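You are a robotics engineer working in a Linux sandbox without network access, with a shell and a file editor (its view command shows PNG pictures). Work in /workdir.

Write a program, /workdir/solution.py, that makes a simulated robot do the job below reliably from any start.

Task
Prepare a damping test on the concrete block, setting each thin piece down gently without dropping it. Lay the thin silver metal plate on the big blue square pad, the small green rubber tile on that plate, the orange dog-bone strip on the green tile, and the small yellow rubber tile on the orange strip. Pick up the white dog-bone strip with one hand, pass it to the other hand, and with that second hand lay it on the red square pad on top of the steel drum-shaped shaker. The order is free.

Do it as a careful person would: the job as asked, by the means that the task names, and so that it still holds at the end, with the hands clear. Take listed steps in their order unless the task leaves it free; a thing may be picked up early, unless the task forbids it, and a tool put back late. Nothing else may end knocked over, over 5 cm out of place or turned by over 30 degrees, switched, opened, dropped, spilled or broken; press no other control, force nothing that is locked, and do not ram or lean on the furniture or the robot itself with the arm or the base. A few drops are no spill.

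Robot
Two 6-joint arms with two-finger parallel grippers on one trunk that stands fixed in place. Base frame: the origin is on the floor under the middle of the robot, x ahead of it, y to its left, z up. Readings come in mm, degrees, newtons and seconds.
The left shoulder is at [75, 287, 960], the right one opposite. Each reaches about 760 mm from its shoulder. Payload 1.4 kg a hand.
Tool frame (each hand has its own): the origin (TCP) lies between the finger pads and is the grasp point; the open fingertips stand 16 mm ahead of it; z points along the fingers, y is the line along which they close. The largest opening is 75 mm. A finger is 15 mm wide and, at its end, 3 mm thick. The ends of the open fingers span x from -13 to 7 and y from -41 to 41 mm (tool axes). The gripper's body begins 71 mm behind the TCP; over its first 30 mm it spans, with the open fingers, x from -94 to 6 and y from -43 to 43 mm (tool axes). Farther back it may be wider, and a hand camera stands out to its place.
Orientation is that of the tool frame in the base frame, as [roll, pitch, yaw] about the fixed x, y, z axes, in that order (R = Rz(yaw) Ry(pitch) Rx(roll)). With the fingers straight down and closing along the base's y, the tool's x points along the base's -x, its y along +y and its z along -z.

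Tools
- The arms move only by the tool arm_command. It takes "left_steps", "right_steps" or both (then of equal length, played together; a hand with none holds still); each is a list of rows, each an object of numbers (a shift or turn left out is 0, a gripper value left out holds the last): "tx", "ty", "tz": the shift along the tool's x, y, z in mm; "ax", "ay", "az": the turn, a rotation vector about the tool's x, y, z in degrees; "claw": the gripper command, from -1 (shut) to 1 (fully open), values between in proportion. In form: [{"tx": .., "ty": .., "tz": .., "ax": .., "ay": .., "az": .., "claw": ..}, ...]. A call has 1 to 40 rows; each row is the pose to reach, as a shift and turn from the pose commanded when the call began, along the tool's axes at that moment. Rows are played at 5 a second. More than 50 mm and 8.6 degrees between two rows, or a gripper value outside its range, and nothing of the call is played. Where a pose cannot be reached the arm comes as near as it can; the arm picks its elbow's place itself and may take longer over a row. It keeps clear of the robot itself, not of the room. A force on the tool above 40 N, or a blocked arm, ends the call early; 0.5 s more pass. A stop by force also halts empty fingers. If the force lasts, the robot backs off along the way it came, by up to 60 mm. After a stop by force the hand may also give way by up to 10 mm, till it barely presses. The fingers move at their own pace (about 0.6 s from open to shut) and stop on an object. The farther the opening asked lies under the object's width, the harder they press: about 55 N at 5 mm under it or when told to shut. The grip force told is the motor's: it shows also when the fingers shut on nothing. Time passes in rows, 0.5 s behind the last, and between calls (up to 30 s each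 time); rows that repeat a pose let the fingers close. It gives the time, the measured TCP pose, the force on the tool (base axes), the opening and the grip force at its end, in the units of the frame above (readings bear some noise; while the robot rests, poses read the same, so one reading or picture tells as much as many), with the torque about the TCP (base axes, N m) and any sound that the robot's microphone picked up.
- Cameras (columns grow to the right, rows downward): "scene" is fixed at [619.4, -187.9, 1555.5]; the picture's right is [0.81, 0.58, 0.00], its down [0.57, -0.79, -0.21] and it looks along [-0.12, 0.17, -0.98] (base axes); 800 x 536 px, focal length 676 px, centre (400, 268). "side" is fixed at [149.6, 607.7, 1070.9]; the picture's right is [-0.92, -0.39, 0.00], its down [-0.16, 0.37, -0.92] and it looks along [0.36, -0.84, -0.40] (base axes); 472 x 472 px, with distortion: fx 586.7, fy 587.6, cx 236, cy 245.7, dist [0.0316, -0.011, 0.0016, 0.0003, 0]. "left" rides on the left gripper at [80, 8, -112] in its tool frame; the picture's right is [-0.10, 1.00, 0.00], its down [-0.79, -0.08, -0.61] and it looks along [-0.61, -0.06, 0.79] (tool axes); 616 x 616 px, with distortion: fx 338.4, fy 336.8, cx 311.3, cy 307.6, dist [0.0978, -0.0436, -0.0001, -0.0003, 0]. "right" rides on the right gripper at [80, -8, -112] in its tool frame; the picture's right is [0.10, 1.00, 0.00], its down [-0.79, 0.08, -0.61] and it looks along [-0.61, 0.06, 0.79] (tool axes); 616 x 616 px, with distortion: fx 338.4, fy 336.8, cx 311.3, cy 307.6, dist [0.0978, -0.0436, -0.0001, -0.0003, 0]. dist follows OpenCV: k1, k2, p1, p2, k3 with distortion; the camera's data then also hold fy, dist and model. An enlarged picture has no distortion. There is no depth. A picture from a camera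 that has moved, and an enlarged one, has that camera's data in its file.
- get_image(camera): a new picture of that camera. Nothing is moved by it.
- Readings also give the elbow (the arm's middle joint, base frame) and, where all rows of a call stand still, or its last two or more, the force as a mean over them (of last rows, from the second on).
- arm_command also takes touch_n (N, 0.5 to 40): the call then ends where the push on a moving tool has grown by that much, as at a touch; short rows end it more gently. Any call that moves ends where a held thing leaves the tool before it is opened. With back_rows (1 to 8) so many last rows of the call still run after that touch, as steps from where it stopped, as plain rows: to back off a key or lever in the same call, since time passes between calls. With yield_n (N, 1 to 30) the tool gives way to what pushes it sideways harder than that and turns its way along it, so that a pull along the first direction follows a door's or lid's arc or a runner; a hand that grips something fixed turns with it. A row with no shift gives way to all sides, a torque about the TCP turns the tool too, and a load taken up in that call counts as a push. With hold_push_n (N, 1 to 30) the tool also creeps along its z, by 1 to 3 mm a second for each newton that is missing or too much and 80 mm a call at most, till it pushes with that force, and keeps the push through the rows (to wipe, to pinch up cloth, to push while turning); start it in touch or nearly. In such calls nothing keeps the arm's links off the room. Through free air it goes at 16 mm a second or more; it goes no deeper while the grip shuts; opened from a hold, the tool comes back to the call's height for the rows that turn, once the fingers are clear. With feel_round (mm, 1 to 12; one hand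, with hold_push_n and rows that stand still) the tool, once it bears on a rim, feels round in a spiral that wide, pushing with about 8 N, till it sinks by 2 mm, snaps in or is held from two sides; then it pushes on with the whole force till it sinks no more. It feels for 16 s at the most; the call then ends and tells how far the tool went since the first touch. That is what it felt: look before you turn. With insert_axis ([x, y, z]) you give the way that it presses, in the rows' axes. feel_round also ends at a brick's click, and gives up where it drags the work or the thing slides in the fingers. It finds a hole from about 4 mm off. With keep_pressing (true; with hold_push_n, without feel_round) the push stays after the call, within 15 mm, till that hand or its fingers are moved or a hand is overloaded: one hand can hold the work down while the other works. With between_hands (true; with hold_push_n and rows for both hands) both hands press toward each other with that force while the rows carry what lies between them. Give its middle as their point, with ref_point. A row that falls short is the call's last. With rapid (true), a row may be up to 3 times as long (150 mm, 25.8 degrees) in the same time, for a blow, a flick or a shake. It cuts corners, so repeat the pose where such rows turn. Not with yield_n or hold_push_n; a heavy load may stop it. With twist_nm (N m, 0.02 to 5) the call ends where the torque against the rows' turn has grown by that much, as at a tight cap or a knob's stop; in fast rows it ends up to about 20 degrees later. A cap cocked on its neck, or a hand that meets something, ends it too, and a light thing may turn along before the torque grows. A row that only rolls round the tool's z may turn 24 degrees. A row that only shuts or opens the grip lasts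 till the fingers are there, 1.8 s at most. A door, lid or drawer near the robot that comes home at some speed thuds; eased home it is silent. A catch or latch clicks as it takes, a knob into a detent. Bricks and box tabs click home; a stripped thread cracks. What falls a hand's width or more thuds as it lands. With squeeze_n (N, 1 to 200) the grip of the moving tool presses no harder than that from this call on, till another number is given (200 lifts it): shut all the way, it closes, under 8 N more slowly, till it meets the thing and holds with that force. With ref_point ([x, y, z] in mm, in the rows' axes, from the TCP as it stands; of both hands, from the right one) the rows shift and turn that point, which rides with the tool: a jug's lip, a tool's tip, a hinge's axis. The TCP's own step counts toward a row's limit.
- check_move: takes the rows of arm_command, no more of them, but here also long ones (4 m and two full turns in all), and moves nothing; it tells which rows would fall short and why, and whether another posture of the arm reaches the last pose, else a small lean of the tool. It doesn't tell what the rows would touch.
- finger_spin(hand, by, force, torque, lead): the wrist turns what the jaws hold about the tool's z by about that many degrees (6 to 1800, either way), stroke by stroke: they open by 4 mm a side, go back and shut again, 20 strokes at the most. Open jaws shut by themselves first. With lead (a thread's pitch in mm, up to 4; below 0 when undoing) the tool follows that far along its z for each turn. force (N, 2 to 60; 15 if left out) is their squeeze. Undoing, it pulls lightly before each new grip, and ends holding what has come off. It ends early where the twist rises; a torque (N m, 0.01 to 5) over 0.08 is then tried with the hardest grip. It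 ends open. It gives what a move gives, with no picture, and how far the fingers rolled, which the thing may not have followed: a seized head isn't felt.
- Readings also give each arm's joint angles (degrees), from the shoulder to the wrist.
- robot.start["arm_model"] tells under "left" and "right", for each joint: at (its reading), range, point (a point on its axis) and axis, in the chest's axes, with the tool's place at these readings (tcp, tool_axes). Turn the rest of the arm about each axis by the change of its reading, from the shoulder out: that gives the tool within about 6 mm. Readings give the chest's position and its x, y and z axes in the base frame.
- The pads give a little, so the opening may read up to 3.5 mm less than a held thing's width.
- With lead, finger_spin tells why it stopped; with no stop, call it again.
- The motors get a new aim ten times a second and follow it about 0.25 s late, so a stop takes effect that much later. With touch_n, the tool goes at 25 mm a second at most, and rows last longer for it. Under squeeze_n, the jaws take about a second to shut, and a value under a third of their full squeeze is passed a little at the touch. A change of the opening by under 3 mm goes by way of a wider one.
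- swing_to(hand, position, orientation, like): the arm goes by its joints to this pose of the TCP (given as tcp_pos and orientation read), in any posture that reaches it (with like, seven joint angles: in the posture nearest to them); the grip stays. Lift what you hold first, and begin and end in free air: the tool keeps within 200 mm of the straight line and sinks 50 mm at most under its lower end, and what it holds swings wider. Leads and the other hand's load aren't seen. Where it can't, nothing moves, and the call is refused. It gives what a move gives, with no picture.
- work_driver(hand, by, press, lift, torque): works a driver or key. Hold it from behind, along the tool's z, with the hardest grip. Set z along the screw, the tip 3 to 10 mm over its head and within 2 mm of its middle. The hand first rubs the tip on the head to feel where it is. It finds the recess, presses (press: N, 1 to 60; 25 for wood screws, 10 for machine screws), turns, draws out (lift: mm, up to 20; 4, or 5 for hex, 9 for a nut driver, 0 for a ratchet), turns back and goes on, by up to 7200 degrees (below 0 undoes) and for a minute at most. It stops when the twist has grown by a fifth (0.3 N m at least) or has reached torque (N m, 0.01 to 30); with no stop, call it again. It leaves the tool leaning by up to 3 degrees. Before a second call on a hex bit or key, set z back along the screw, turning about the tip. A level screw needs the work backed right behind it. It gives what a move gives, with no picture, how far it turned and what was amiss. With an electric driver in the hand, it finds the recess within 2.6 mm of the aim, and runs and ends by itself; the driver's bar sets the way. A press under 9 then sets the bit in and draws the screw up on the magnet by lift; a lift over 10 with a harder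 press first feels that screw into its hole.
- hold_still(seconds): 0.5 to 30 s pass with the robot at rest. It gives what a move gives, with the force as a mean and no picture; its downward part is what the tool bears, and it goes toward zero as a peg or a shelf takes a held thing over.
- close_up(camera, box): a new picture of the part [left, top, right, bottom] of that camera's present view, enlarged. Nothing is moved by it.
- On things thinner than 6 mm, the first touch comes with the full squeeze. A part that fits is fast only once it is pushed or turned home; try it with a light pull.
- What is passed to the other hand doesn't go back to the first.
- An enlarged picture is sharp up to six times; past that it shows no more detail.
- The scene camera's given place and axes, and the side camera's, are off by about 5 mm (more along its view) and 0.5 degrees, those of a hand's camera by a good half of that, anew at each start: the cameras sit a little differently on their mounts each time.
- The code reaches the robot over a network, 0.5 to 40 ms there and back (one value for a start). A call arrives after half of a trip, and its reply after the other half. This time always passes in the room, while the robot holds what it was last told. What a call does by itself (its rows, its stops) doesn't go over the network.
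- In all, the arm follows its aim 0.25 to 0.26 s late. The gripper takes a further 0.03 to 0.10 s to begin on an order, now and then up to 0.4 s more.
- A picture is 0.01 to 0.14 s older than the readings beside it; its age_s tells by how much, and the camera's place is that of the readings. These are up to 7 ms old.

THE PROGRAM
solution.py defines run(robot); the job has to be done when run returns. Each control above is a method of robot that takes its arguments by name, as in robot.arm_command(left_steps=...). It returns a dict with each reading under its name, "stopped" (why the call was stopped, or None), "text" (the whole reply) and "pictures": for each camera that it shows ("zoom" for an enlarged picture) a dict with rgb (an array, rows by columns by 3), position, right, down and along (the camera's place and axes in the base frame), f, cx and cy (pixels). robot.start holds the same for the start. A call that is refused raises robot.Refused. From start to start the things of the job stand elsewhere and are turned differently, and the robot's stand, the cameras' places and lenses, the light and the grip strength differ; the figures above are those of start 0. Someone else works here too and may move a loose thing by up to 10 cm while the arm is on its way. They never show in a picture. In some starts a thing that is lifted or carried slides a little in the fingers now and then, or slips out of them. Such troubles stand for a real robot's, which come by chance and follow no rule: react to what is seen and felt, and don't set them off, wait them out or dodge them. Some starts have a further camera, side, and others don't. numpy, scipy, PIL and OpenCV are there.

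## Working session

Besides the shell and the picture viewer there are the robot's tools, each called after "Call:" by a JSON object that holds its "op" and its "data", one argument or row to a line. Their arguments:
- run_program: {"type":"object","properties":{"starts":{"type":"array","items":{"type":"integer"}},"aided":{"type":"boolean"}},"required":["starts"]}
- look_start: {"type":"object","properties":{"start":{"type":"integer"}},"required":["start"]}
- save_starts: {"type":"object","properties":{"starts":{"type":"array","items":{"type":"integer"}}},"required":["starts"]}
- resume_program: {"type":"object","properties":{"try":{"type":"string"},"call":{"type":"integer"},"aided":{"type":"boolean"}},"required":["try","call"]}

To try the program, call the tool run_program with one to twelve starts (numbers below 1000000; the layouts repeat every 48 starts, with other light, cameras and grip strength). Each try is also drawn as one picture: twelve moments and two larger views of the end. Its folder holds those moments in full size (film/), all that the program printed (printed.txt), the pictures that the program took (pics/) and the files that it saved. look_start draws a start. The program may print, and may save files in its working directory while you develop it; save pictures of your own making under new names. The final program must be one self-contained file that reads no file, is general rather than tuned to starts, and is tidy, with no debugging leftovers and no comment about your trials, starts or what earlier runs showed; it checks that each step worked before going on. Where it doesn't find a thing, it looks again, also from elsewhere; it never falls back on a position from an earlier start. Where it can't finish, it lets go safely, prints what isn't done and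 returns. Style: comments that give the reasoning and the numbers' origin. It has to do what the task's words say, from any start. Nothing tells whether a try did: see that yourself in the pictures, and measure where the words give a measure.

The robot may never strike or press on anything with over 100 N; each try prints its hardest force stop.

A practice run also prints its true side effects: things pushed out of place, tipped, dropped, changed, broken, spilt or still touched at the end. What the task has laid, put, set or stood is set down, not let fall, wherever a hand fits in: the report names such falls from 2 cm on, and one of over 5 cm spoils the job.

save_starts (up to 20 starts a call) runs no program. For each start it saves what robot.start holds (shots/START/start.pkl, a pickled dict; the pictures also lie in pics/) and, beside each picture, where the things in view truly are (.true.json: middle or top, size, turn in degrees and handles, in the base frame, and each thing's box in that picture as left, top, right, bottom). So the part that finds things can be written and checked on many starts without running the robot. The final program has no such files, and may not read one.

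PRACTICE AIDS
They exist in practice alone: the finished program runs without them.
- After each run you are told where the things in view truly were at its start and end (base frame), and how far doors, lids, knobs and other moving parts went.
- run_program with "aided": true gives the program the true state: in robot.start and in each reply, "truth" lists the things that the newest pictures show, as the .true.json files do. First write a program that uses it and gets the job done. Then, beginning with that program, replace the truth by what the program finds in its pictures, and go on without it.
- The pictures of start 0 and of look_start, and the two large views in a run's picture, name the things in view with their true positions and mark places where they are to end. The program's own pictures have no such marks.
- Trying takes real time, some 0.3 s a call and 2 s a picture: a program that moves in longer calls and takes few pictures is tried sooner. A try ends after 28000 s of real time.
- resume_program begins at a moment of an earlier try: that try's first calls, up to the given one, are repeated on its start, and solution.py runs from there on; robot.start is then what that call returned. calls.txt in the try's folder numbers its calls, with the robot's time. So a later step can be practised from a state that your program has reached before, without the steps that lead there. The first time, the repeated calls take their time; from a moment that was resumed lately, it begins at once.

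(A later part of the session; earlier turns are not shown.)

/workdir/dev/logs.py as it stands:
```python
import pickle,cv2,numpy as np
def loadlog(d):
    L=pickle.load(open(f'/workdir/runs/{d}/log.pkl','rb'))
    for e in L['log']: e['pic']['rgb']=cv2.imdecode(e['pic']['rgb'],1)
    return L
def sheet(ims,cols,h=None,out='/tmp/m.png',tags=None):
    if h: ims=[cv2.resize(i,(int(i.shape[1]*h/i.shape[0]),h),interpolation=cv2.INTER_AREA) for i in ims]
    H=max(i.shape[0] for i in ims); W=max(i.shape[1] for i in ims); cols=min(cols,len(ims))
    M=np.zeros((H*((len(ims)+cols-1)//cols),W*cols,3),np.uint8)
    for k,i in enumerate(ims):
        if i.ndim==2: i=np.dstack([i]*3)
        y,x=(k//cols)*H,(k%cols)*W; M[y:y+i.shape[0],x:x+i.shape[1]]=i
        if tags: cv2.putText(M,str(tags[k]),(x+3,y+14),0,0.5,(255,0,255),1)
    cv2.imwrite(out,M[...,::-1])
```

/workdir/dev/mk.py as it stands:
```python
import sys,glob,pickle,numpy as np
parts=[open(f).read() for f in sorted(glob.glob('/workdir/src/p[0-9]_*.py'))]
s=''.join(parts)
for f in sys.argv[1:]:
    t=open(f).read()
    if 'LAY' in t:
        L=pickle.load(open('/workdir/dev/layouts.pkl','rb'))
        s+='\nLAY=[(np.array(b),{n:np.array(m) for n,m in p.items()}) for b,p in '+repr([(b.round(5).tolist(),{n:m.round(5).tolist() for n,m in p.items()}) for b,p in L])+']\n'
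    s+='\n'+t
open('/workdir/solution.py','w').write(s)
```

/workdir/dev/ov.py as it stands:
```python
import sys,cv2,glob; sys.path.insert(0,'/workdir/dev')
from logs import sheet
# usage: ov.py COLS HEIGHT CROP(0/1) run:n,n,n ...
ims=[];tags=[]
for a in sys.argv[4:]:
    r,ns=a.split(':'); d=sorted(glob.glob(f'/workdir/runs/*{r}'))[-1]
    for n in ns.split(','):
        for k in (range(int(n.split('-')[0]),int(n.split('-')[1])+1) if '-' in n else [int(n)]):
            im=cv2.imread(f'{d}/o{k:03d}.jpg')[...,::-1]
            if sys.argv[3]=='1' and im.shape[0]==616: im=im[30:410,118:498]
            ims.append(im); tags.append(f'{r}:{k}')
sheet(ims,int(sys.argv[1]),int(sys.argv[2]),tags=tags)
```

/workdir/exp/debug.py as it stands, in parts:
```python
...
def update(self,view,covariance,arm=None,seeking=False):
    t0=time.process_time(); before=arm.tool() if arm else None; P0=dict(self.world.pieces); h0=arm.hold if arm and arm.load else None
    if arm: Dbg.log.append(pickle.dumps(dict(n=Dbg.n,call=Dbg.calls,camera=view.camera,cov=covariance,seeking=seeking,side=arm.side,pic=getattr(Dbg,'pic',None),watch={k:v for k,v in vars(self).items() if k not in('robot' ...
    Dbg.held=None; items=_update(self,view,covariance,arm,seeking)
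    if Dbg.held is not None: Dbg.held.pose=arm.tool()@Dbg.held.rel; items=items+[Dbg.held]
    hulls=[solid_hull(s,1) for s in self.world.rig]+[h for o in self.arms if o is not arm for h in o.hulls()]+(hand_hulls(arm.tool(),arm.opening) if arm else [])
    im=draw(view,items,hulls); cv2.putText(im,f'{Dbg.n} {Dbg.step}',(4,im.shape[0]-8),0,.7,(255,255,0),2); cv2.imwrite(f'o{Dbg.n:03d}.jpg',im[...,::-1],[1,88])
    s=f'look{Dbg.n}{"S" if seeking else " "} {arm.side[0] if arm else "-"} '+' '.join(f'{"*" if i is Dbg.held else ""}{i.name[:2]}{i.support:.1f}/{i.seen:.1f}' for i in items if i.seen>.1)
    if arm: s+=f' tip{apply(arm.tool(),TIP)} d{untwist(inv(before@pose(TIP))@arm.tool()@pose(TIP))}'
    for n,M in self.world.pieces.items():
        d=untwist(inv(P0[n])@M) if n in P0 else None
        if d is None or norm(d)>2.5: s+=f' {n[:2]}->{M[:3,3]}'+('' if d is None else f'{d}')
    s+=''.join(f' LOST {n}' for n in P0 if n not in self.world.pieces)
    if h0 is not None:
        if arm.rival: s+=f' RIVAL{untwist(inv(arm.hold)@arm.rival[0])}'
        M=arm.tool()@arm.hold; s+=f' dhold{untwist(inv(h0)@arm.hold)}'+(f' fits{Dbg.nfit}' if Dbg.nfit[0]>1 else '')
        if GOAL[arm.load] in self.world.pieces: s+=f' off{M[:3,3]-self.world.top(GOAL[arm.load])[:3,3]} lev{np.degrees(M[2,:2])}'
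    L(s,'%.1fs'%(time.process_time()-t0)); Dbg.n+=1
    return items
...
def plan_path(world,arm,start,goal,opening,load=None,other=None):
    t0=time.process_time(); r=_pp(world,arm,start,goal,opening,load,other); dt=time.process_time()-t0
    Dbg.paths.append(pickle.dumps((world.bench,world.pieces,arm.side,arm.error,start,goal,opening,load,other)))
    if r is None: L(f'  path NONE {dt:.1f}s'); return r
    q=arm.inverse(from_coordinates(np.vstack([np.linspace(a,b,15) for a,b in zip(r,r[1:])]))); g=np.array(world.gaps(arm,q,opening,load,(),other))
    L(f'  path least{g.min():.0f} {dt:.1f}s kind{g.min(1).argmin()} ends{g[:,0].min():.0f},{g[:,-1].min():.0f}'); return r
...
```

Call:
{"op": "run_program", "data": {
  "starts": [58,106,100,101,103,108,111,117]
}}

```text
start 58: the program ran to its end; ended at 2 s after 2 calls; force stops 0; side effects: none; picture: runs/021_start58/film.png
truly, at the start (base frame, mm): shim middle [476.0, 196.0, 551.0], turned -89.0 degrees; impact pad middle [427.0, 264.0, 560.0], turned 24.0 degrees; rubber sample middle [260.0, 421.0, 558.0], turned 141.0 degrees; tensile coupon middle [358.0, 505.0, 553.0], turned -87.0 degrees; tensile coupon middle [426.0, 600.0, 553.0], turned -18.0 degrees; impact pad middle [559.0, 389.0, 896.0], turned -45.0 degrees; rubber sample middle [361.0, 396.0, 580.0], turned -45.0 degrees; specimen shaker table middle [564.0, 388.0, 868.0], slid to -0.0 (shut -5.0, open 5.0)
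truly, at the end (base frame, mm): shim middle [476.0, 196.0, 551.0], turned -89.0 degrees; impact pad middle [427.0, 264.0, 560.0], turned 24.0 degrees; rubber sample middle [260.0, 421.0, 558.0], turned 141.0 degrees; tensile coupon middle [358.0, 505.0, 553.0], turned -87.0 degrees; tensile coupon middle [426.0, 600.0, 553.0], turned -18.0 degrees; impact pad middle [559.0, 389.0, 896.0], turned -45.0 degrees; rubber sample middle [361.0, 396.0, 580.0], turned -45.0 degrees; specimen shaker table middle [564.0, 388.0, 868.0], slid to -0.0 (shut -5.0, open 5.0)
truly, parts that move: specimen shaker table slides from -5 (shut) to 5 (open) mm: -0 at the start, -0 to -0 on the way, -0 at the end
['    self.update(view, arm.camera_covariance(), arm, seeking)', '  File "solution.py", line 2084, in update', "    if arm: Dbg.log.append(pickle.dumps(dict(n=Dbg.n,call=Dbg.calls,camera=view.camera,cov=covariance,seeking=seeking,side=arm.side,pic=getattr(Dbg,'p", "_pickle.PicklingError: Can't pickle <class '<run_path>.Places'>: import of module '<run_path>' failed", '']
calls 2 looks 1 cpu 11

start 106: the program ran to its end; ended at 2 s after 2 calls; force stops 0; side effects: none; picture: runs/021_start106/film.png
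truly, at the start (base frame, mm): shim middle [476.0, 196.0, 551.0], turned -89.0 degrees; impact pad middle [427.0, 264.0, 560.0], turned 24.0 degrees; rubber sample middle [260.0, 421.0, 558.0], turned 141.0 degrees; tensile coupon middle [358.0, 505.0, 553.0], turned -87.0 degrees; tensile coupon middle [426.0, 600.0, 553.0], turned -18.0 degrees; impact pad middle [559.0, 389.0, 896.0], turned -45.0 degrees; rubber sample middle [361.0, 396.0, 580.0], turned -45.0 degrees; specimen shaker table middle [564.0, 388.0, 868.0], slid to -0.0 (shut -5.0, open 5.0)
truly, at the end (base frame, mm): shim middle [476.0, 196.0, 551.0], turned -89.0 degrees; impact pad middle [427.0, 264.0, 560.0], turned 24.0 degrees; rubber sample middle [260.0, 421.0, 558.0], turned 141.0 degrees; tensile coupon middle [358.0, 505.0, 553.0], turned -87.0 degrees; tensile coupon middle [426.0, 600.0, 553.0], turned -18.0 degrees; impact pad middle [559.0, 389.0, 896.0], turned -45.0 degrees; rubber sample middle [361.0, 396.0, 580.0], turned -45.0 degrees; specimen shaker table middle [564.0, 388.0, 868.0], slid to -0.0 (shut -5.0, open 5.0)
truly, parts that move: specimen shaker table slides from -5 (shut) to 5 (open) mm: -0 at the start, -0 to -0 on the way, -0 at the end
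['    self.update(view, arm.camera_covariance(), arm, seeking)', '  File "solution.py", line 2084, in update', "    if arm: Dbg.log.append(pickle.dumps(dict(n=Dbg.n,call=Dbg.calls,camera=view.camera,cov=covariance,seeking=seeking,side=arm.side,pic=getattr(Dbg,'p", "_pickle.PicklingError: Can't pickle <class '<run_path>.Places'>: import of module '<run_path>' failed", '']
calls 2 looks 1 cpu 12

start 100: the program ran to its end; ended at 2 s after 2 calls; force stops 0; side effects: none; picture: runs/021_start100/film.png
truly, at the start (base frame, mm): shim middle [558.0, -224.0, 551.0], turned -69.0 degrees; impact pad middle [421.0, -53.0, 560.0], turned -45.0 degrees; rubber sample middle [322.0, 32.0, 558.0], turned -35.0 degrees; tensile coupon middle [468.0, 77.0, 553.0], turned 55.0 degrees; tensile coupon middle [501.0, 178.0, 553.0], turned -45.0 degrees; impact pad middle [665.0, 0.0, 896.0], turned -45.0 degrees; rubber sample middle [467.0, 7.0, 580.0], turned -45.0 degrees; right wing middle [289.0, 528.0, 979.0], turned to 0.0 degrees (shut -5.0, open 5.0); right aileron middle [586.0, 419.0, 966.0], turned to -0.0 degrees (shut -20.0, open 20.0); specimen shaker table middle [670.0, 0.0, 868.0], slid to -0.0 (shut -5.0, open 5.0)
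truly, at the end (base frame, mm): shim middle [558.0, -224.0, 551.0], turned -69.0 degrees; impact pad middle [421.0, -53.0, 560.0], turned -45.0 degrees; rubber sample middle [322.0, 32.0, 558.0], turned -35.0 degrees; tensile coupon middle [468.0, 77.0, 553.0], turned 55.0 degrees; tensile coupon middle [501.0, 178.0, 553.0], turned -45.0 degrees; impact pad middle [665.0, 0.0, 896.0], turned -45.0 degrees; rubber sample middle [467.0, 7.0, 580.0], turned -45.0 degrees; right wing middle [289.0, 528.0, 979.0], turned to 0.0 degrees (shut -5.0, open 5.0); right aileron middle [586.0, 419.0, 966.0], turned to -0.0 degrees (shut -20.0, open 20.0); specimen shaker table middle [670.0, 0.0, 868.0], slid to -0.0 (shut -5.0, open 5.0)
truly, parts that move: right wing turns from -5 (shut) to 5 (open) degrees: 0 at the start, 0 to 0 on the way, 0 at the end; right aileron turns from -20 (shut) to 20 (open) degrees: -0 at the start, -0 to -0 on the way, -0 at the end; specimen shaker table slides from -5 (shut) to 5 (open) mm: -0 at the start, -0 to -0 on the way, -0 at the end
['    self.update(view, arm.camera_covariance(), arm, seeking)', '  File "solution.py", line 2084, in update', "    if arm: Dbg.log.append(pickle.dumps(dict(n=Dbg.n,call=Dbg.calls,camera=view.camera,cov=covariance,seeking=seeking,side=arm.side,pic=getattr(Dbg,'p", "_pickle.PicklingError: Can't pickle <class '<run_path>.Places'>: import of module '<run_path>' failed", '']
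calls 2 looks 1 cpu 12

start 101: the program ran to its end; ended at 2 s after 2 calls; force stops 0; side effects: none; picture: runs/021_start101/film.png
truly, at the start (base frame, mm): shim middle [394.0, -106.0, 551.0], turned 88.0 degrees; impact pad middle [399.0, 28.0, 560.0], turned 102.0 degrees; rubber sample middle [391.0, 134.0, 558.0], turned 163.0 degrees; tensile coupon middle [573.0, 76.0, 553.0], turned -177.0 degrees; tensile coupon middle [541.0, 143.0, 553.0], turned -4.0 degrees; impact pad middle [620.0, -120.0, 896.0], turned -90.0 degrees; rubber sample middle [485.0, 25.0, 580.0], turned -90.0 degrees; specimen shaker table middle [623.0, -124.0, 868.0], slid to -0.0 (shut -5.0, open 5.0)
truly, at the end (base frame, mm): shim middle [394.0, -106.0, 551.0], turned 88.0 degrees; impact pad middle [399.0, 28.0, 560.0], turned 102.0 degrees; rubber sample middle [391.0, 134.0, 558.0], turned 163.0 degrees; tensile coupon middle [573.0, 76.0, 553.0], turned -177.0 degrees; tensile coupon middle [541.0, 143.0, 553.0], turned -4.0 degrees; impact pad middle [620.0, -120.0, 896.0], turned -90.0 degrees; rubber sample middle [485.0, 25.0, 580.0], turned -90.0 degrees; specimen shaker table middle [623.0, -124.0, 868.0], slid to -0.0 (shut -5.0, open 5.0)
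truly, parts that move: specimen shaker table slides from -5 (shut) to 5 (open) mm: -0 at the start, -0 to -0 on the way, -0 at the end
['    self.update(view, arm.camera_covariance(), arm, seeking)', '  File "solution.py", line 2084, in update', "    if arm: Dbg.log.append(pickle.dumps(dict(n=Dbg.n,call=Dbg.calls,camera=view.camera,cov=covariance,seeking=seeking,side=arm.side,pic=getattr(Dbg,'p", "_pickle.PicklingError: Can't pickle <class '<run_path>.Places'>: import of module '<run_path>' failed", '']
calls 2 looks 1 cpu 12

start 103: the program ran to its end; ended at 2 s after 2 calls; force stops 0; side effects: none; picture: runs/021_start103/film.png
truly, at the start (base frame, mm): shim middle [401.0, -214.0, 551.0], turned -81.0 degrees; impact pad middle [410.0, -35.0, 560.0], turned -90.0 degrees; rubber sample middle [406.0, 43.0, 558.0], turned -35.0 degrees; tensile coupon middle [580.0, 29.0, 553.0], turned -4.0 degrees; tensile coupon middle [490.0, 61.0, 553.0], turned 94.0 degrees; impact pad middle [620.0, -170.0, 896.0], turned -90.0 degrees; rubber sample middle [485.0, -25.0, 580.0], turned -90.0 degrees; specimen shaker table middle [623.0, -174.0, 868.0], slid to -0.0 (shut -5.0, open 5.0)
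truly, at the end (base frame, mm): shim middle [401.0, -214.0, 551.0], turned -81.0 degrees; impact pad middle [410.0, -35.0, 560.0], turned -90.0 degrees; rubber sample middle [406.0, 43.0, 558.0], turned -35.0 degrees; tensile coupon middle [580.0, 29.0, 553.0], turned -4.0 degrees; tensile coupon middle [490.0, 61.0, 553.0], turned 94.0 degrees; impact pad middle [620.0, -170.0, 896.0], turned -90.0 degrees; rubber sample middle [485.0, -25.0, 580.0], turned -90.0 degrees; specimen shaker table middle [623.0, -174.0, 868.0], slid to -0.0 (shut -5.0, open 5.0)
truly, parts that move: specimen shaker table slides from -5 (shut) to 5 (open) mm: -0 at the start, -0 to -0 on the way, -0 at the end
['    self.update(view, arm.camera_covariance(), arm, seeking)', '  File "solution.py", line 2084, in update', "    if arm: Dbg.log.append(pickle.dumps(dict(n=Dbg.n,call=Dbg.calls,camera=view.camera,cov=covariance,seeking=seeking,side=arm.side,pic=getattr(Dbg,'p", "_pickle.PicklingError: Can't pickle <class '<run_path>.Places'>: import of module '<run_path>' failed", '']
calls 2 looks 1 cpu 12

start 108: the program ran to its end; ended at 2 s after 2 calls; force stops 0; side effects: none; picture: runs/021_start108/film.png
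truly, at the start (base frame, mm): shim middle [469.0, -179.0, 551.0], turned -140.0 degrees; impact pad middle [446.0, -76.0, 560.0], turned 86.0 degrees; rubber sample middle [455.0, 107.0, 558.0], turned 118.0 degrees; tensile coupon middle [573.0, 135.0, 553.0], turned -4.0 degrees; tensile coupon middle [677.0, 185.0, 553.0], turned -7.0 degrees; impact pad middle [670.0, -70.0, 896.0], turned -90.0 degrees; rubber sample middle [535.0, 75.0, 580.0], turned -90.0 degrees; specimen shaker table middle [673.0, -74.0, 868.0], slid to -0.0 (shut -5.0, open 5.0)
truly, at the end (base frame, mm): shim middle [469.0, -179.0, 551.0], turned -140.0 degrees; impact pad middle [446.0, -76.0, 560.0], turned 86.0 degrees; rubber sample middle [455.0, 107.0, 558.0], turned 118.0 degrees; tensile coupon middle [573.0, 135.0, 553.0], turned -4.0 degrees; tensile coupon middle [677.0, 185.0, 553.0], turned -7.0 degrees; impact pad middle [670.0, -70.0, 896.0], turned -90.0 degrees; rubber sample middle [535.0, 75.0, 580.0], turned -90.0 degrees; specimen shaker table middle [673.0, -74.0, 868.0], slid to -0.0 (shut -5.0, open 5.0)
truly, parts that move: specimen shaker table slides from -5 (shut) to 5 (open) mm: -0 at the start, -0 to -0 on the way, -0 at the end
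['    self.update(view, arm.camera_covariance(), arm, seeking)', '  File "solution.py", line 2084, in update', "    if arm: Dbg.log.append(pickle.dumps(dict(n=Dbg.n,call=Dbg.calls,camera=view.camera,cov=covariance,seeking=seeking,side=arm.side,pic=getattr(Dbg,'p", "_pickle.PicklingError: Can't pickle <class '<run_path>.Places'>: import of module '<run_path>' failed", '']
calls 2 looks 1 cpu 11

start 111: the program ran to its end; ended at 2 s after 2 calls; force stops 0; side effects: none; picture: runs/021_start111/film.png
truly, at the start (base frame, mm): shim middle [547.0, -122.0, 551.0], turned -36.0 degrees; impact pad middle [439.0, -80.0, 560.0], turned -48.0 degrees; rubber sample middle [442.0, 49.0, 558.0], turned 130.0 degrees; tensile coupon middle [553.0, 181.0, 553.0], turned 42.0 degrees; tensile coupon middle [361.0, 69.0, 553.0], turned 63.0 degrees; impact pad middle [665.0, 0.0, 896.0], turned -45.0 degrees; rubber sample middle [467.0, 7.0, 580.0], turned -45.0 degrees; right wing middle [289.0, 528.0, 979.0], turned to 0.0 degrees (shut -5.0, open 5.0)
truly, at the end (base frame, mm): shim middle [547.0, -122.0, 551.0], turned -36.0 degrees; impact pad middle [439.0, -80.0, 560.0], turned -48.0 degrees; rubber sample middle [442.0, 49.0, 558.0], turned 130.0 degrees; tensile coupon middle [553.0, 181.0, 553.0], turned 42.0 degrees; tensile coupon middle [361.0, 69.0, 553.0], turned 63.0 degrees; impact pad middle [665.0, 0.0, 896.0], turned -45.0 degrees; rubber sample middle [467.0, 7.0, 580.0], turned -45.0 degrees; right wing middle [289.0, 528.0, 979.0], turned to 0.0 degrees (shut -5.0, open 5.0)
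truly, parts that move: right wing turns from -5 (shut) to 5 (open) degrees: 0 at the start, 0 to 0 on the way, 0 at the end
['    self.update(view, arm.camera_covariance(), arm, seeking)', '  File "solution.py", line 2084, in update', "    if arm: Dbg.log.append(pickle.dumps(dict(n=Dbg.n,call=Dbg.calls,camera=view.camera,cov=covariance,seeking=seeking,side=arm.side,pic=getattr(Dbg,'p", "_pickle.PicklingError: Can't pickle <class '<run_path>.Places'>: import of module '<run_path>' failed", '']
calls 2 looks 1 cpu 11

start 117: the program ran to its end; ended at 2 s after 2 calls; force stops 0; side effects: none; picture: runs/021_start117/film.png
truly, at the start (base frame, mm): shim middle [437.0, -195.0, 551.0], turned -170.0 degrees; impact pad middle [404.0, -130.0, 560.0], turned -102.0 degrees; rubber sample middle [435.0, 42.0, 558.0], turned 6.0 degrees; tensile coupon middle [568.0, 33.0, 553.0], turned 18.0 degrees; tensile coupon middle [550.0, 95.0, 553.0], turned 0.0 degrees; impact pad middle [620.0, -170.0, 896.0], turned -90.0 degrees; rubber sample middle [485.0, -25.0, 580.0], turned -90.0 degrees; specimen shaker table middle [623.0, -174.0, 868.0], slid to -0.0 (shut -5.0, open 5.0)
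truly, at the end (base frame, mm): shim middle [437.0, -195.0, 551.0], turned -170.0 degrees; impact pad middle [404.0, -130.0, 560.0], turned -102.0 degrees; rubber sample middle [435.0, 42.0, 558.0], turned 6.0 degrees; tensile coupon middle [568.0, 33.0, 553.0], turned 18.0 degrees; tensile coupon middle [550.0, 95.0, 553.0], turned 0.0 degrees; impact pad middle [620.0, -170.0, 896.0], turned -90.0 degrees; rubber sample middle [485.0, -25.0, 580.0], turned -90.0 degrees; specimen shaker table middle [623.0, -174.0, 868.0], slid to -0.0 (shut -5.0, open 5.0)
truly, parts that move: specimen shaker table slides from -5 (shut) to 5 (open) mm: -0 at the start, -0 to -0 on the way, -0 at the end
['    self.update(view, arm.camera_covariance(), arm, seeking)', '  File "solution.py", line 2084, in update', "    if arm: Dbg.log.append(pickle.dumps(dict(n=Dbg.n,call=Dbg.calls,camera=view.camera,cov=covariance,seeking=seeking,side=arm.side,pic=getattr(Dbg,'p", "_pickle.PicklingError: Can't pickle <class '<run_path>.Places'>: import of module '<run_path>' failed", '']
calls 2 looks 1 cpu 12
```

```bash
cd /workdir && sed -i 's/world=(self.world.bench,self.world.pieces)/world=(self.world.bench,dict(self.world.pieces))/; s/pickle.dumps((world.bench,world.pieces,/pickle.dumps((world.bench,dict(world.pieces),/' exp/debug.py && python3 dev/mk.py exp/debug.py && cat runs/021_start58/calls.txt | cut -c1-300; cat /tmp/feas3.txt
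```

```text
1 0.9 s swing_to
2 1.7 s swing_to
 0 W  0.9 l t 35 a-47 l  0 k  0 w24 @[490  60 625] t35 a-54 |  0.8 r t 30 a  0 l  0 k  0 w30 |  1.0 l t 20 a  0 l  0 k  0 w44 |  0.8 l t 35 a-16 l -8 k  0 w 8 |  0.6 l t 55 a  0 l  0 k  0 w44 5 2
 1 W  0.9 l t 35 a-47 l  0 k  0 w24 @[430  30 625] t35 a-54 |  0.8 r t 30 a  0 l  0 k  0 w30 |  1.0 l t 15 a  0 l  0 k  0 w44 |  1.0 l t 20 a-47 l  0 k  0 w24 |  0.8 l t 50 a -7 l  0 k  0 w44 5 3
 2 W  0.8 l t 30 a-47 l  0 k  0 w24 @[400  60 625] t45 a-54 |  0.8 r t 25 a  0 l  0 k  0 w30 |  1.0 l t 15 a  0 l  0 k  0 w44 |  1.0 l t 15 a-47 l  0 k  0 w24 |  0.8 l t 50 a  0 l  0 k-10 w44 7 4
 3 W  1.0 l t 40 a-47 l  0 k  0 w24 @[430 -60 625] t35 a-48 |  0.8 r t 30 a  0 l  0 k  0 w30 |  1.0 l t 15 a  0 l  0 k  0 w44 |  1.0 l t 15 a-47 l  0 k  0 w24 |  0.8 l t 50 a -7 l  0 k  0 w44 11 5
 4 W  0.6 l t 25 a-47 l  6 k  0 w24 @[400  30 625] t45 a-54 |  1.0 r t  0 a  0 l  0 k  0 w30 |  1.0 l t 15 a  0 l  0 k  0 w44 |  1.0 r t 25 a  8 l  0 k  0 w 8 |  0.6 l t 55 a  0 l  0 k  0 w44 5 8
 5 W  1.0 l t 40 a-47 l  0 k  0 w24 @[430 -30 625] t35 a-48 |  1.0 r t  0 a  0 l  0 k  0 w30 |  1.0 l t 15 a  0 l  0 k  0 w44 |  0.9 l t 20 a -8 l -8 k  0 w 8 |  0.8 l t 50 a  0 l  0 k  0 w44 10 5
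 6 W  1.0 l t 40 a-47 l  0 k  0 w24 @[430  30 625] t35 a-48 |  0.8 r t 35 a  0 l  0 k  0 w30 |  1.0 l t 15 a  0 l  0 k  0 w44 |  1.0 l t 15 a-47 l  0 k  0 w24 |  0.8 l t 50 a -7 l  0 k  0 w44 13 8
 7 W  1.0 l t 40 a-47 l  0 k  0 w24 @[430 -60 625] t35 a-48 |  1.0 r t  0 a  0 l  0 k  0 w30 |  1.0 r t 15 a  0 l  0 k  0 w44 |  1.0 l t 25 a-47 l  0 k  0 w24 |  0.6 l t 55 a  0 l  0 k  0 w44 19 3
 8 W  0.8 l t 30 a-47 l  0 k  0 w24 @[400  30 625] t45 a-54 |  1.0 r t  0 a  0 l  0 k  0 w30 |  1.0 r t 15 a  0 l  0 k  0 w44 |  0.6 l t 25 a 16 l-16 k-10 w 8 |  0.8 l t 50 a  0 l  0 k-10 w44 5 5
 9 W  1.0 l t 40 a-47 l  0 k  0 w24 @[430 -30 625] t35 a-48 |  0.9 r t 20 a  0 l  0 k  0 w30 |  1.0 l t 25 a  0 l  0 k  0 w44 |  1.0 l t 15 a-16 l  0 k  0 w 8 |  0.8 l t 50 a -7 l  0 k  0 w44 13 11
10 W  0.0 l t 25 a-53 l  0 k  0 w24 @[400 240 720] t90 a-54 |  0.9 l t -5 a  0 l  0 k  0 w30 |  1.0 l t 10 a  0 l  0 k  0 w44 |  1.0 l t 15 a 47 l  0 k  0 w24 |  0.7 l t 50 a -7 l  0 k 10 w44 29 3
11 W  0.8 l t 45 a-47 l  0 k-10 w24 @[430   0 625] t30 a-48 |  0.8 r t 35 a  0 l  0 k  0 w30 |  1.0 r t 15 a  0 l  0 k  0 w44 |  1.0 l t 20 a  0 l  0 k  0 w 8 |  0.8 l t 50 a -7 l  0 k  0 w44 7 4
```

Call:
{"op": "run_program", "data": {
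  "starts": [58,106]
}}

```text
start 58: the program ran to its end; ended at 355 s after 151 calls; force stops 0; side effects: none; picture: runs/022_start58/film.png
truly, at the start (base frame, mm): shim middle [476.0, 196.0, 551.0], turned -89.0 degrees; impact pad middle [427.0, 264.0, 560.0], turned 24.0 degrees; rubber sample middle [260.0, 421.0, 558.0], turned 141.0 degrees; tensile coupon middle [358.0, 505.0, 553.0], turned -87.0 degrees; tensile coupon middle [426.0, 600.0, 553.0], turned -18.0 degrees; impact pad middle [559.0, 389.0, 896.0], turned -45.0 degrees; rubber sample middle [361.0, 396.0, 580.0], turned -45.0 degrees; specimen shaker table middle [564.0, 388.0, 868.0], slid to -0.0 (shut -5.0, open 5.0)
truly, at the end (base frame, mm): shim middle [429.0, 264.0, 571.0], turned -50.0 degrees; impact pad middle [427.0, 264.0, 560.0], turned 24.0 degrees; rubber sample middle [430.0, 263.0, 580.0], turned 131.0 degrees; tensile coupon middle [431.0, 263.0, 591.0], turned 150.0 degrees; tensile coupon middle [543.0, 373.0, 909.0], turned -129.0 degrees; impact pad middle [559.0, 389.0, 896.0], turned -45.0 degrees; rubber sample middle [432.0, 263.0, 602.0], turned -121.0 degrees; specimen shaker table middle [564.0, 388.0, 868.0], slid to -0.0 (shut -5.0, open 5.0)
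truly, parts that move: specimen shaker table slides from -5 (shut) to 5 (open) mm: -0 at the start, -0.1 to -0 on the way, -0 at the end; sweep controller power switch turns from 0 (shut) to 44 (open) degrees: -0 at the start, -0 to -0 on the way, -0 at the end; sweep controller level dial turns from 0 (shut) to 100 (open) degrees: 0 at the start, 0 to 0 on the way, 0 at the end; sweep controller start button slides from 0 (shut) to 3 (open) mm: -0 at the start, -0 to -0 on the way, -0 at the end; grey cooling blower speed dial turns from 0 (shut) to 100 (open) degrees: 0 at the start, 0 to 0 on the way, 0 at the end; right aileron turns from -20 (shut) to 20 (open) degrees: -0 at the start, -0 to -0 on the way, -0 at the end
Done: the stack stands on the blue pad and the white strip lies on the red pad.
calls 151 looks 52 cpu 119

start 106: the program ran to its end; ended at 366 s after 158 calls; force stops 1, the hardest at 40 N; side effects: none; picture: runs/022_start106/film.png
truly, at the start (base frame, mm): shim middle [476.0, 196.0, 551.0], turned -89.0 degrees; impact pad middle [427.0, 264.0, 560.0], turned 24.0 degrees; rubber sample middle [260.0, 421.0, 558.0], turned 141.0 degrees; tensile coupon middle [358.0, 505.0, 553.0], turned -87.0 degrees; tensile coupon middle [426.0, 600.0, 553.0], turned -18.0 degrees; impact pad middle [559.0, 389.0, 896.0], turned -45.0 degrees; rubber sample middle [361.0, 396.0, 580.0], turned -45.0 degrees; specimen shaker table middle [564.0, 388.0, 868.0], slid to -0.0 (shut -5.0, open 5.0)
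truly, at the end (base frame, mm): shim middle [365.0, 304.0, 571.0], turned -40.0 degrees; impact pad middle [364.0, 304.0, 560.0], turned 23.0 degrees; rubber sample middle [366.0, 303.0, 580.0], turned 90.0 degrees; tensile coupon middle [368.0, 302.0, 591.0], turned -162.0 degrees; tensile coupon middle [554.0, 374.0, 909.0], turned -120.0 degrees; impact pad middle [559.0, 389.0, 896.0], turned -45.0 degrees; rubber sample middle [371.0, 303.0, 602.0], turned 39.0 degrees; specimen shaker table middle [564.0, 388.0, 868.0], slid to -0.0 (shut -5.0, open 5.0); right aileron middle [480.0, 808.0, 966.0], turned to -0.0 degrees (shut -20.0, open 20.0)
truly, parts that move: specimen shaker table slides from -5 (shut) to 5 (open) mm: -0 at the start, -0.1 to -0 on the way, -0 at the end; sweep controller power switch turns from 0 (shut) to 44 (open) degrees: -0 at the start, -0 to -0 on the way, -0 at the end; sweep controller level dial turns from 0 (shut) to 100 (open) degrees: 0 at the start, 0 to 0 on the way, 0 at the end; grey cooling blower speed dial turns from 0 (shut) to 100 (open) degrees: 0 at the start, 0 to 0 on the way, 0 at the end; right aileron turns from -20 (shut) to 20 (open) degrees: -0 at the start, -0 to -0 on the way, -0 at the end; sweep controller start button slides from 0 (shut) to 3 (open) mm: -0 at the start, -0 to -0 on the way, -0 at the end
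Setback: the left arm fell short: stopped in row 1 (left hand): the force on the tool passed its limit at 40 N (the readings are from after the stop); the commanded pose is now the measured one.
Done: the stack stands on the blue pad and the white strip lies on the red pad.
calls 158 looks 55 cpu 129
```

```bash
cd /workdir && python3 dev/an.py 022; grep -n -B14 -A14 '!!' runs/022_start106/trace.txt | cut -c1-260; sed -n 1,14p runs/022_start106/trace.txt | cut -c1-220
```

```text
022_start58 wL-47/30 H-0.1/z800/-48/90 pL0/-5 gL0/10 oL47/15 yL-7/50/k10
      @12 pick-wh borne True calls3 miss[-1.6 -1.4 -1. ] F[-0.7 -0.9   | look12S hand-wh held 0.5 | look13S hand-wh dhold[ 3.3 -0.3  5.9 -0.1 -3.6 -0.3] | look14S lay-wh held 0.4 | @105 pick-or borne True calls3 miss[-1.7  0.4 -1. ] F[-1.2 -1.8   | @134 pick-ye grip l 0 -> 43.4 52.7N moved[0.8 2.1 2.1] | @136 lay-ye path least6 2.6s kind0 ends7,31
022_start106 wL-47/30 H0.1/z800/-54/90 pL0/-5 gL0/15 oL-16/15 yL-7/50/k10 yL0/50
      look13S lay-wh held 0.4 | look14 lay-wh held 0.5 | @45 lay-wh borne True calls4 miss[ 1.1 -0.8 -3.9] F[-4.4 -5.3   | look15 lay-wh held 0.5 | look17S bl->77mm,-2d | @60 pick-pl grip l 0 -> 28.8 53.1N moved[ 3.1 -1.8 -0.2] | @129 !! arm_command stopped in row 1 (left hand): the force on the tool passed its limit at 40 N (the readings are  | @129 T: the left arm fell short: stopped in row 1 (left hand): the force on the tool passed its limit at 40 N (the  | @151 lay-ye borne True calls2 miss[5.  0.2 1.3] F[-1.4 -2.4  8.1
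141-[117 274.4]   touch l borne True calls2 miss[ 0.3 -0.2  0.7] F[-3.  -0.5  8.3]
142-[118 275.1]   relax l by[0.3 0.3 0.6] lag[ 0.2 -2.2  2.  -1.6  0.3  0.6]
143-[119 275.1] look40  l ye1.0/1.0 bl1.0/0.6 pl1.0/0.3 gr0.8/0.4 bo1.0/0.3 *or1.0/0.4 tip[342.9 300.4 588.6] d[ 0.1 -0.8  0.   0.  -0.1  0.1] dhold[ 0.1  0.   0.1 -0.  -0.1 -0. ] off[ 0.7 -1.1  1.4] lev[-0.  -0.1] 0.6s
144-[120 276.9]   grip l 18.0 -> 17.9 0.1N moved[0.6 0.  0.2]
145-[121 279.6]   move l len40 miss[ 0.1  0.4 -0.5][ 0.1 -0.3  0. ] F[ 1.1 -0.6 -1.2] w17.9
146-[122 279.6] look41S l ye0.8/1.0 bl0.9/0.7 pl0.8/0.4 gr0.8/0.7 or1.0/0.9 bo0.9/0.4 tip[343.3 300.5 628.1] d[ 0.   0.1  0.1 -0.  -0.  -0. ] 1.6s
147-[122 279.6] == pick  yellow left {'heading': 0.0, 'along': -7.0, 'tilt': 50.0, 'lean': 0.0, 'skew': 10.0, 'opening': 57.0}
148-[122 279.6]   path least22 0.8s kind0 ends22,38
149-[123 286.6]   move l len231 miss[-0.  -1.2 -0.4][0.3 0.3 0. ] F[-0.2  0.9 -0.9] w56.6
150-[124 286.6] look42S l ye1.0/1.0 bl0.8/0.3 pl0.7/0.1 gr0.9/0.6 or0.9/0.7 bo0.9/0.2 tip[357.4 352.3 630.3] d[-1.1  1.1  0.3 -0.3 -0.2  0.2] 1.0s
151-[125 290.3]   move l len54 miss[-0.8  0.5  0.5][-0.1  0.2  0.2] F[-0.8 -0.1 -0.8] w56.6
152-[126 290.3] look43  l ye1.0/1.0 bl0.8/0.2 pl0.9/0.2 gr0.9/0.4 or0.9/0.8 bo0.8/0.2 tip[351.7 394.8 598.4] d[-0.4 -1.7  1.2  0.1  0.1 -0.3] 0.6s
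153-[127 293.8]   move l len22 miss[0.9 0.2 0.7][ 0.   0.1 -0.1] F[ 0.1  0.6 -2. ] w56.6
154-[128 293.8] look44  l ye0.7/1.0 bl0.9/0.4 pl0.5/0.2 gr0.5/0.3 or0.8/0.7 bo0.9/0.1 tip[351.9 394.5 575.8] d[-0.1 -0.   0.4 -0.  -0.  -0.1] 0.6s
155:[129 295.3]   !! arm_command stopped in row 1 (left hand): the force on the tool passed its limit at 40 N (the readings are from after the stop); the commanded pose is now the measured one []
156-[129 295.3] TROUBLE the left arm fell short: stopped in row 1 (left hand): the force on the tool passed its limit at 40 N (the readings are from after the stop); the commanded pose is now the measured one
157-[129 295.3] PRINT Setback: the left arm fell short: stopped in row 1 (left hand): the force on the tool passed its limit at 40 N (the readings are from after the stop); the commanded pose is now the measured one.
158-[131 297.1]   grip l 55.7 -> 55.7 0.0N moved[0.2 0.1 0.1]
159-[132 299.9]   move l len40 miss[ 0.5 -0.3  1.9][ 0.2 -0.1 -0.1] F[ 0.8 -0.2 -0.3] w55.7
160-[133 299.9] look45S l ye1.0/1.0 bl0.9/0.2 pl0.7/0.2 gr0.9/0.4 or0.9/0.7 bo0.7/0.2 tip[352.2 394.3 617.9] d[-0.3 -0.6 -0.2  0.1 -0.   0. ] ye->[358.5 403.2 572. ][ 0.9 -0.4 -0.   0.   0.   2.6] 1.2s
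161-[133 299.9] == pick  yellow left {'heading': 270.0, 'along': 0.0, 'tilt': 50.0, 'lean': 0.0, 'skew': 0.0, 'opening': 57.0}
162-[133 299.9]   path least13 6.8s kind0 ends13,40
163-[134 314.4]   move l len453 miss[-1.7 -1.2 -0.7][-0.1  0.1 -0.2] F[ 0.6  0.7 -2.2] w56.6
164-[135 314.4] look46S l ye0.9/1.0 bl1.0/0.6 pl0.8/0.4 gr0.9/0.5 or1.0/1.0 bo1.0/0.3 tip[331.6 419.7 630. ] d[-3.3 -4.   2.8  0.7 -0.8 -0.3] 1.2s
165-[136 318.1]   move l len42 miss[ 1.4 -0.6 -0.5][-0.1 -0.1  0.4] F[ 0.   1.3 -1.3] w56.6
166-[137 318.1] look47  l ye0.9/1.0 bl1.0/0.5 pl0.8/0.4 gr0.9/0.4 or0.9/0.8 bo0.9/0.2 tip[356.8 407.4 597.2] d[ 0.5  1.   0.2 -0.1  0.   0.1] 0.6s
167-[138 321.3]   move l len21 miss[ 0.1  0.6 -0.5][-0.2 -0.   0.1] F[-0.8 -0.4 -1. ] w56.6
168-[139 321.3] look48  l ye1.0/1.0 bl0.9/0.6 pl0.7/0.4 gr0.8/0.4 or1.0/0.7 bo0.9/0.2 tip[354.8 406.8 574.6] d[-0.4 -0.8  0.4  0.   0.   0.1] 0.6s
169-[140 323.1]   grip l 0 -> 42.8 52.3N moved[ 1.1 -0.9  1. ]
[  2   1.7] look0S - re1.0/1.0 bl1.0/1.0 gr1.0/1.0 ye0.8/1.0 or1.0/1.0 wh1.0/0.5 pl0.8/1.0 bo0.9/0.5 re->[556.3 395.4 886. ][-2.3  1.5 -0.   0.  -0.   0.1] bl->[424.1 270.1 550. ] gr->[256.3 428.3 550. ] ye->[357.4 402.4
[  2   1.7] look1S l bl1.0/1.0 gr1.0/1.0 ye0.8/1.0 or1.0/1.0 wh1.0/1.0 pl0.9/0.9 bo0.5/0.5 tip[ 222.6  367.  1006.9] d[ 4.7  0.1 -1.3  1.2  0.2 -0.5] 1.4s
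[  2   1.7] look2S r  tip[ 391.1 -300.4  868.7] d[ 0. -0.  0. -0. -0. -0.] 0.4s
[  2   1.7]   path least88 0.0s kind0 ends99,88
[  3  16.4]   move l len110 miss[-1.1 -0.5 -2.2][ 0.1  0.3 -0.1] F[-0.6 -0.2 -2. ] w75.0
[  3  16.4]   path least47 0.0s kind0 ends99,47
[  3  16.4]   path least47 0.0s kind0 ends99,47
[  4  20.9]   move r len503 miss[-0.3 -1.7 -1.4][0.2 0.3 0.1] F[-3.9 -8.5  1.7] w75.0
[  5  20.9] look3S r bl1.0/1.0 pl0.9/1.0 bo1.0/0.3 tip[373.3 164.3 692.8] d[-2.5 -8.4  7.8  3.6 -1.  -1.5] 1.2s
[  5  20.9] == pick  white left {'heading': 180.0, 'along': -47.0, 'tilt': 30.0, 'lean': 0.0, 'skew': 0.0, 'opening': 37.0}
[  5  20.9]   path least42 0.0s kind0 ends51,99
[  6  38.7]   move r len634 miss[-0.6 -0.2 -1.5][ 0.1  0.4 -0.3] F[-2.1  1.4 -2.3] w75.0
[  6  38.7]   path least29 0.6s kind0 ends87,39
[  7  43.7]   move l len487 miss[-0.2  0.6 -0.4][-0.1  0.1  0. ] F[ 2.3  1.9 -2.4] w36.8
```

```bash
cd /workdir && python3 dev/ov.py 3 500 1 022_start106:43,44,45,47,48 022_start58:46; grep -n -A14 'pick  yellow' runs/022_start58/trace.txt | cut -c1-240; sed -n 125,131p runs/022_start106/calls.txt
```

```text
152:[126 300.9] == pick  yellow left {'heading': 0.0, 'along': -7.0, 'tilt': 50.0, 'lean': 0.0, 'skew': 10.0, 'opening': 57.0}
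153-[126 300.9]   path least15 1.4s kind0 ends15,41
154-[127 308.9]   move l len449 miss[-2.   1.5 -2.2][-0.2  0.2  0.4] F[ 0.2 -0.2  0.6] w56.8
155-[128 308.9] look43S l bl0.9/0.1 ye1.0/1.0 pl0.5/0.1 gr0.9/0.3 or1.0/0.4 bo0.9/0.2 tip[349.7 343.6 630. ] d[-2.9  0.9  0.3 -0.1 -0.7 -0.4] 0.8s
156-[129 312.4]   move l len51 miss[ 1.2 -0.2  0. ][ 0.1 -0.2  0. ] F[-0.4 -1.   1. ] w56.8
157-[130 312.4] look44  l ye0.9/1.0 bo0.7/0.2 tip[347.4 381.5 597.7] d[-0.2 -2.1  0.9  0.1 -0.1 -0.3] 0.5s
158-[131 314.7]   move l len3 miss[ 0.8 -0.1  0.1][ 0.2  0.4 -0. ] F[ 0.6  0.  -0.5] w56.8
159-[132 317.3]   move l len22 miss[ 1.3  0.  -0.2][-0.1  0.1 -0.1] F[-0.6  0.4 -0.7] w56.8
160-[133 317.3] look45  l ye0.8/1.0 bo0.5/0.2 tip[345.2 383.4 574.8] d[-0.5  0.9  0.9 -0.1  0.  -0.1] 0.6s
161-[134 319.6]   grip l 0 -> 43.4 52.7N moved[0.8 2.1 2.1]
162-[135 322.1]   move l len30 miss[-0.8 -0.2 -0.3][-0.   0.1  0.1] F[0.1 0.6 0. ] w43.4
163-[136 322.1] look46  l bo0.9/0.2 *ye0.9/0.9 tip[344.5 384.  605.7] d[-0.  -0.2  0.   0.  -0.   0. ] dhold[ 0.7  0.1  1.6  0.8 -0.7 -0.3] off[-71.5 135.    8.4] lev[0.7 0.6] 0.5s
164-[136 322.1] == lay yellow left
165-[136 322.1]   path least6 2.6s kind0 ends7,31
166-[137 330.4]   move l len400 miss[0.5 0.1 0.9][-0.   0.   0.3] F[-0.1  0.4 -4.7] w43.4
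125 290.3 s arm_command
126 290.4 s get_image
127 293.8 s arm_command
128 293.8 s get_image
129 295.3 s arm_command
130 296.0 s swing_to
131 297.1 s arm_command
```

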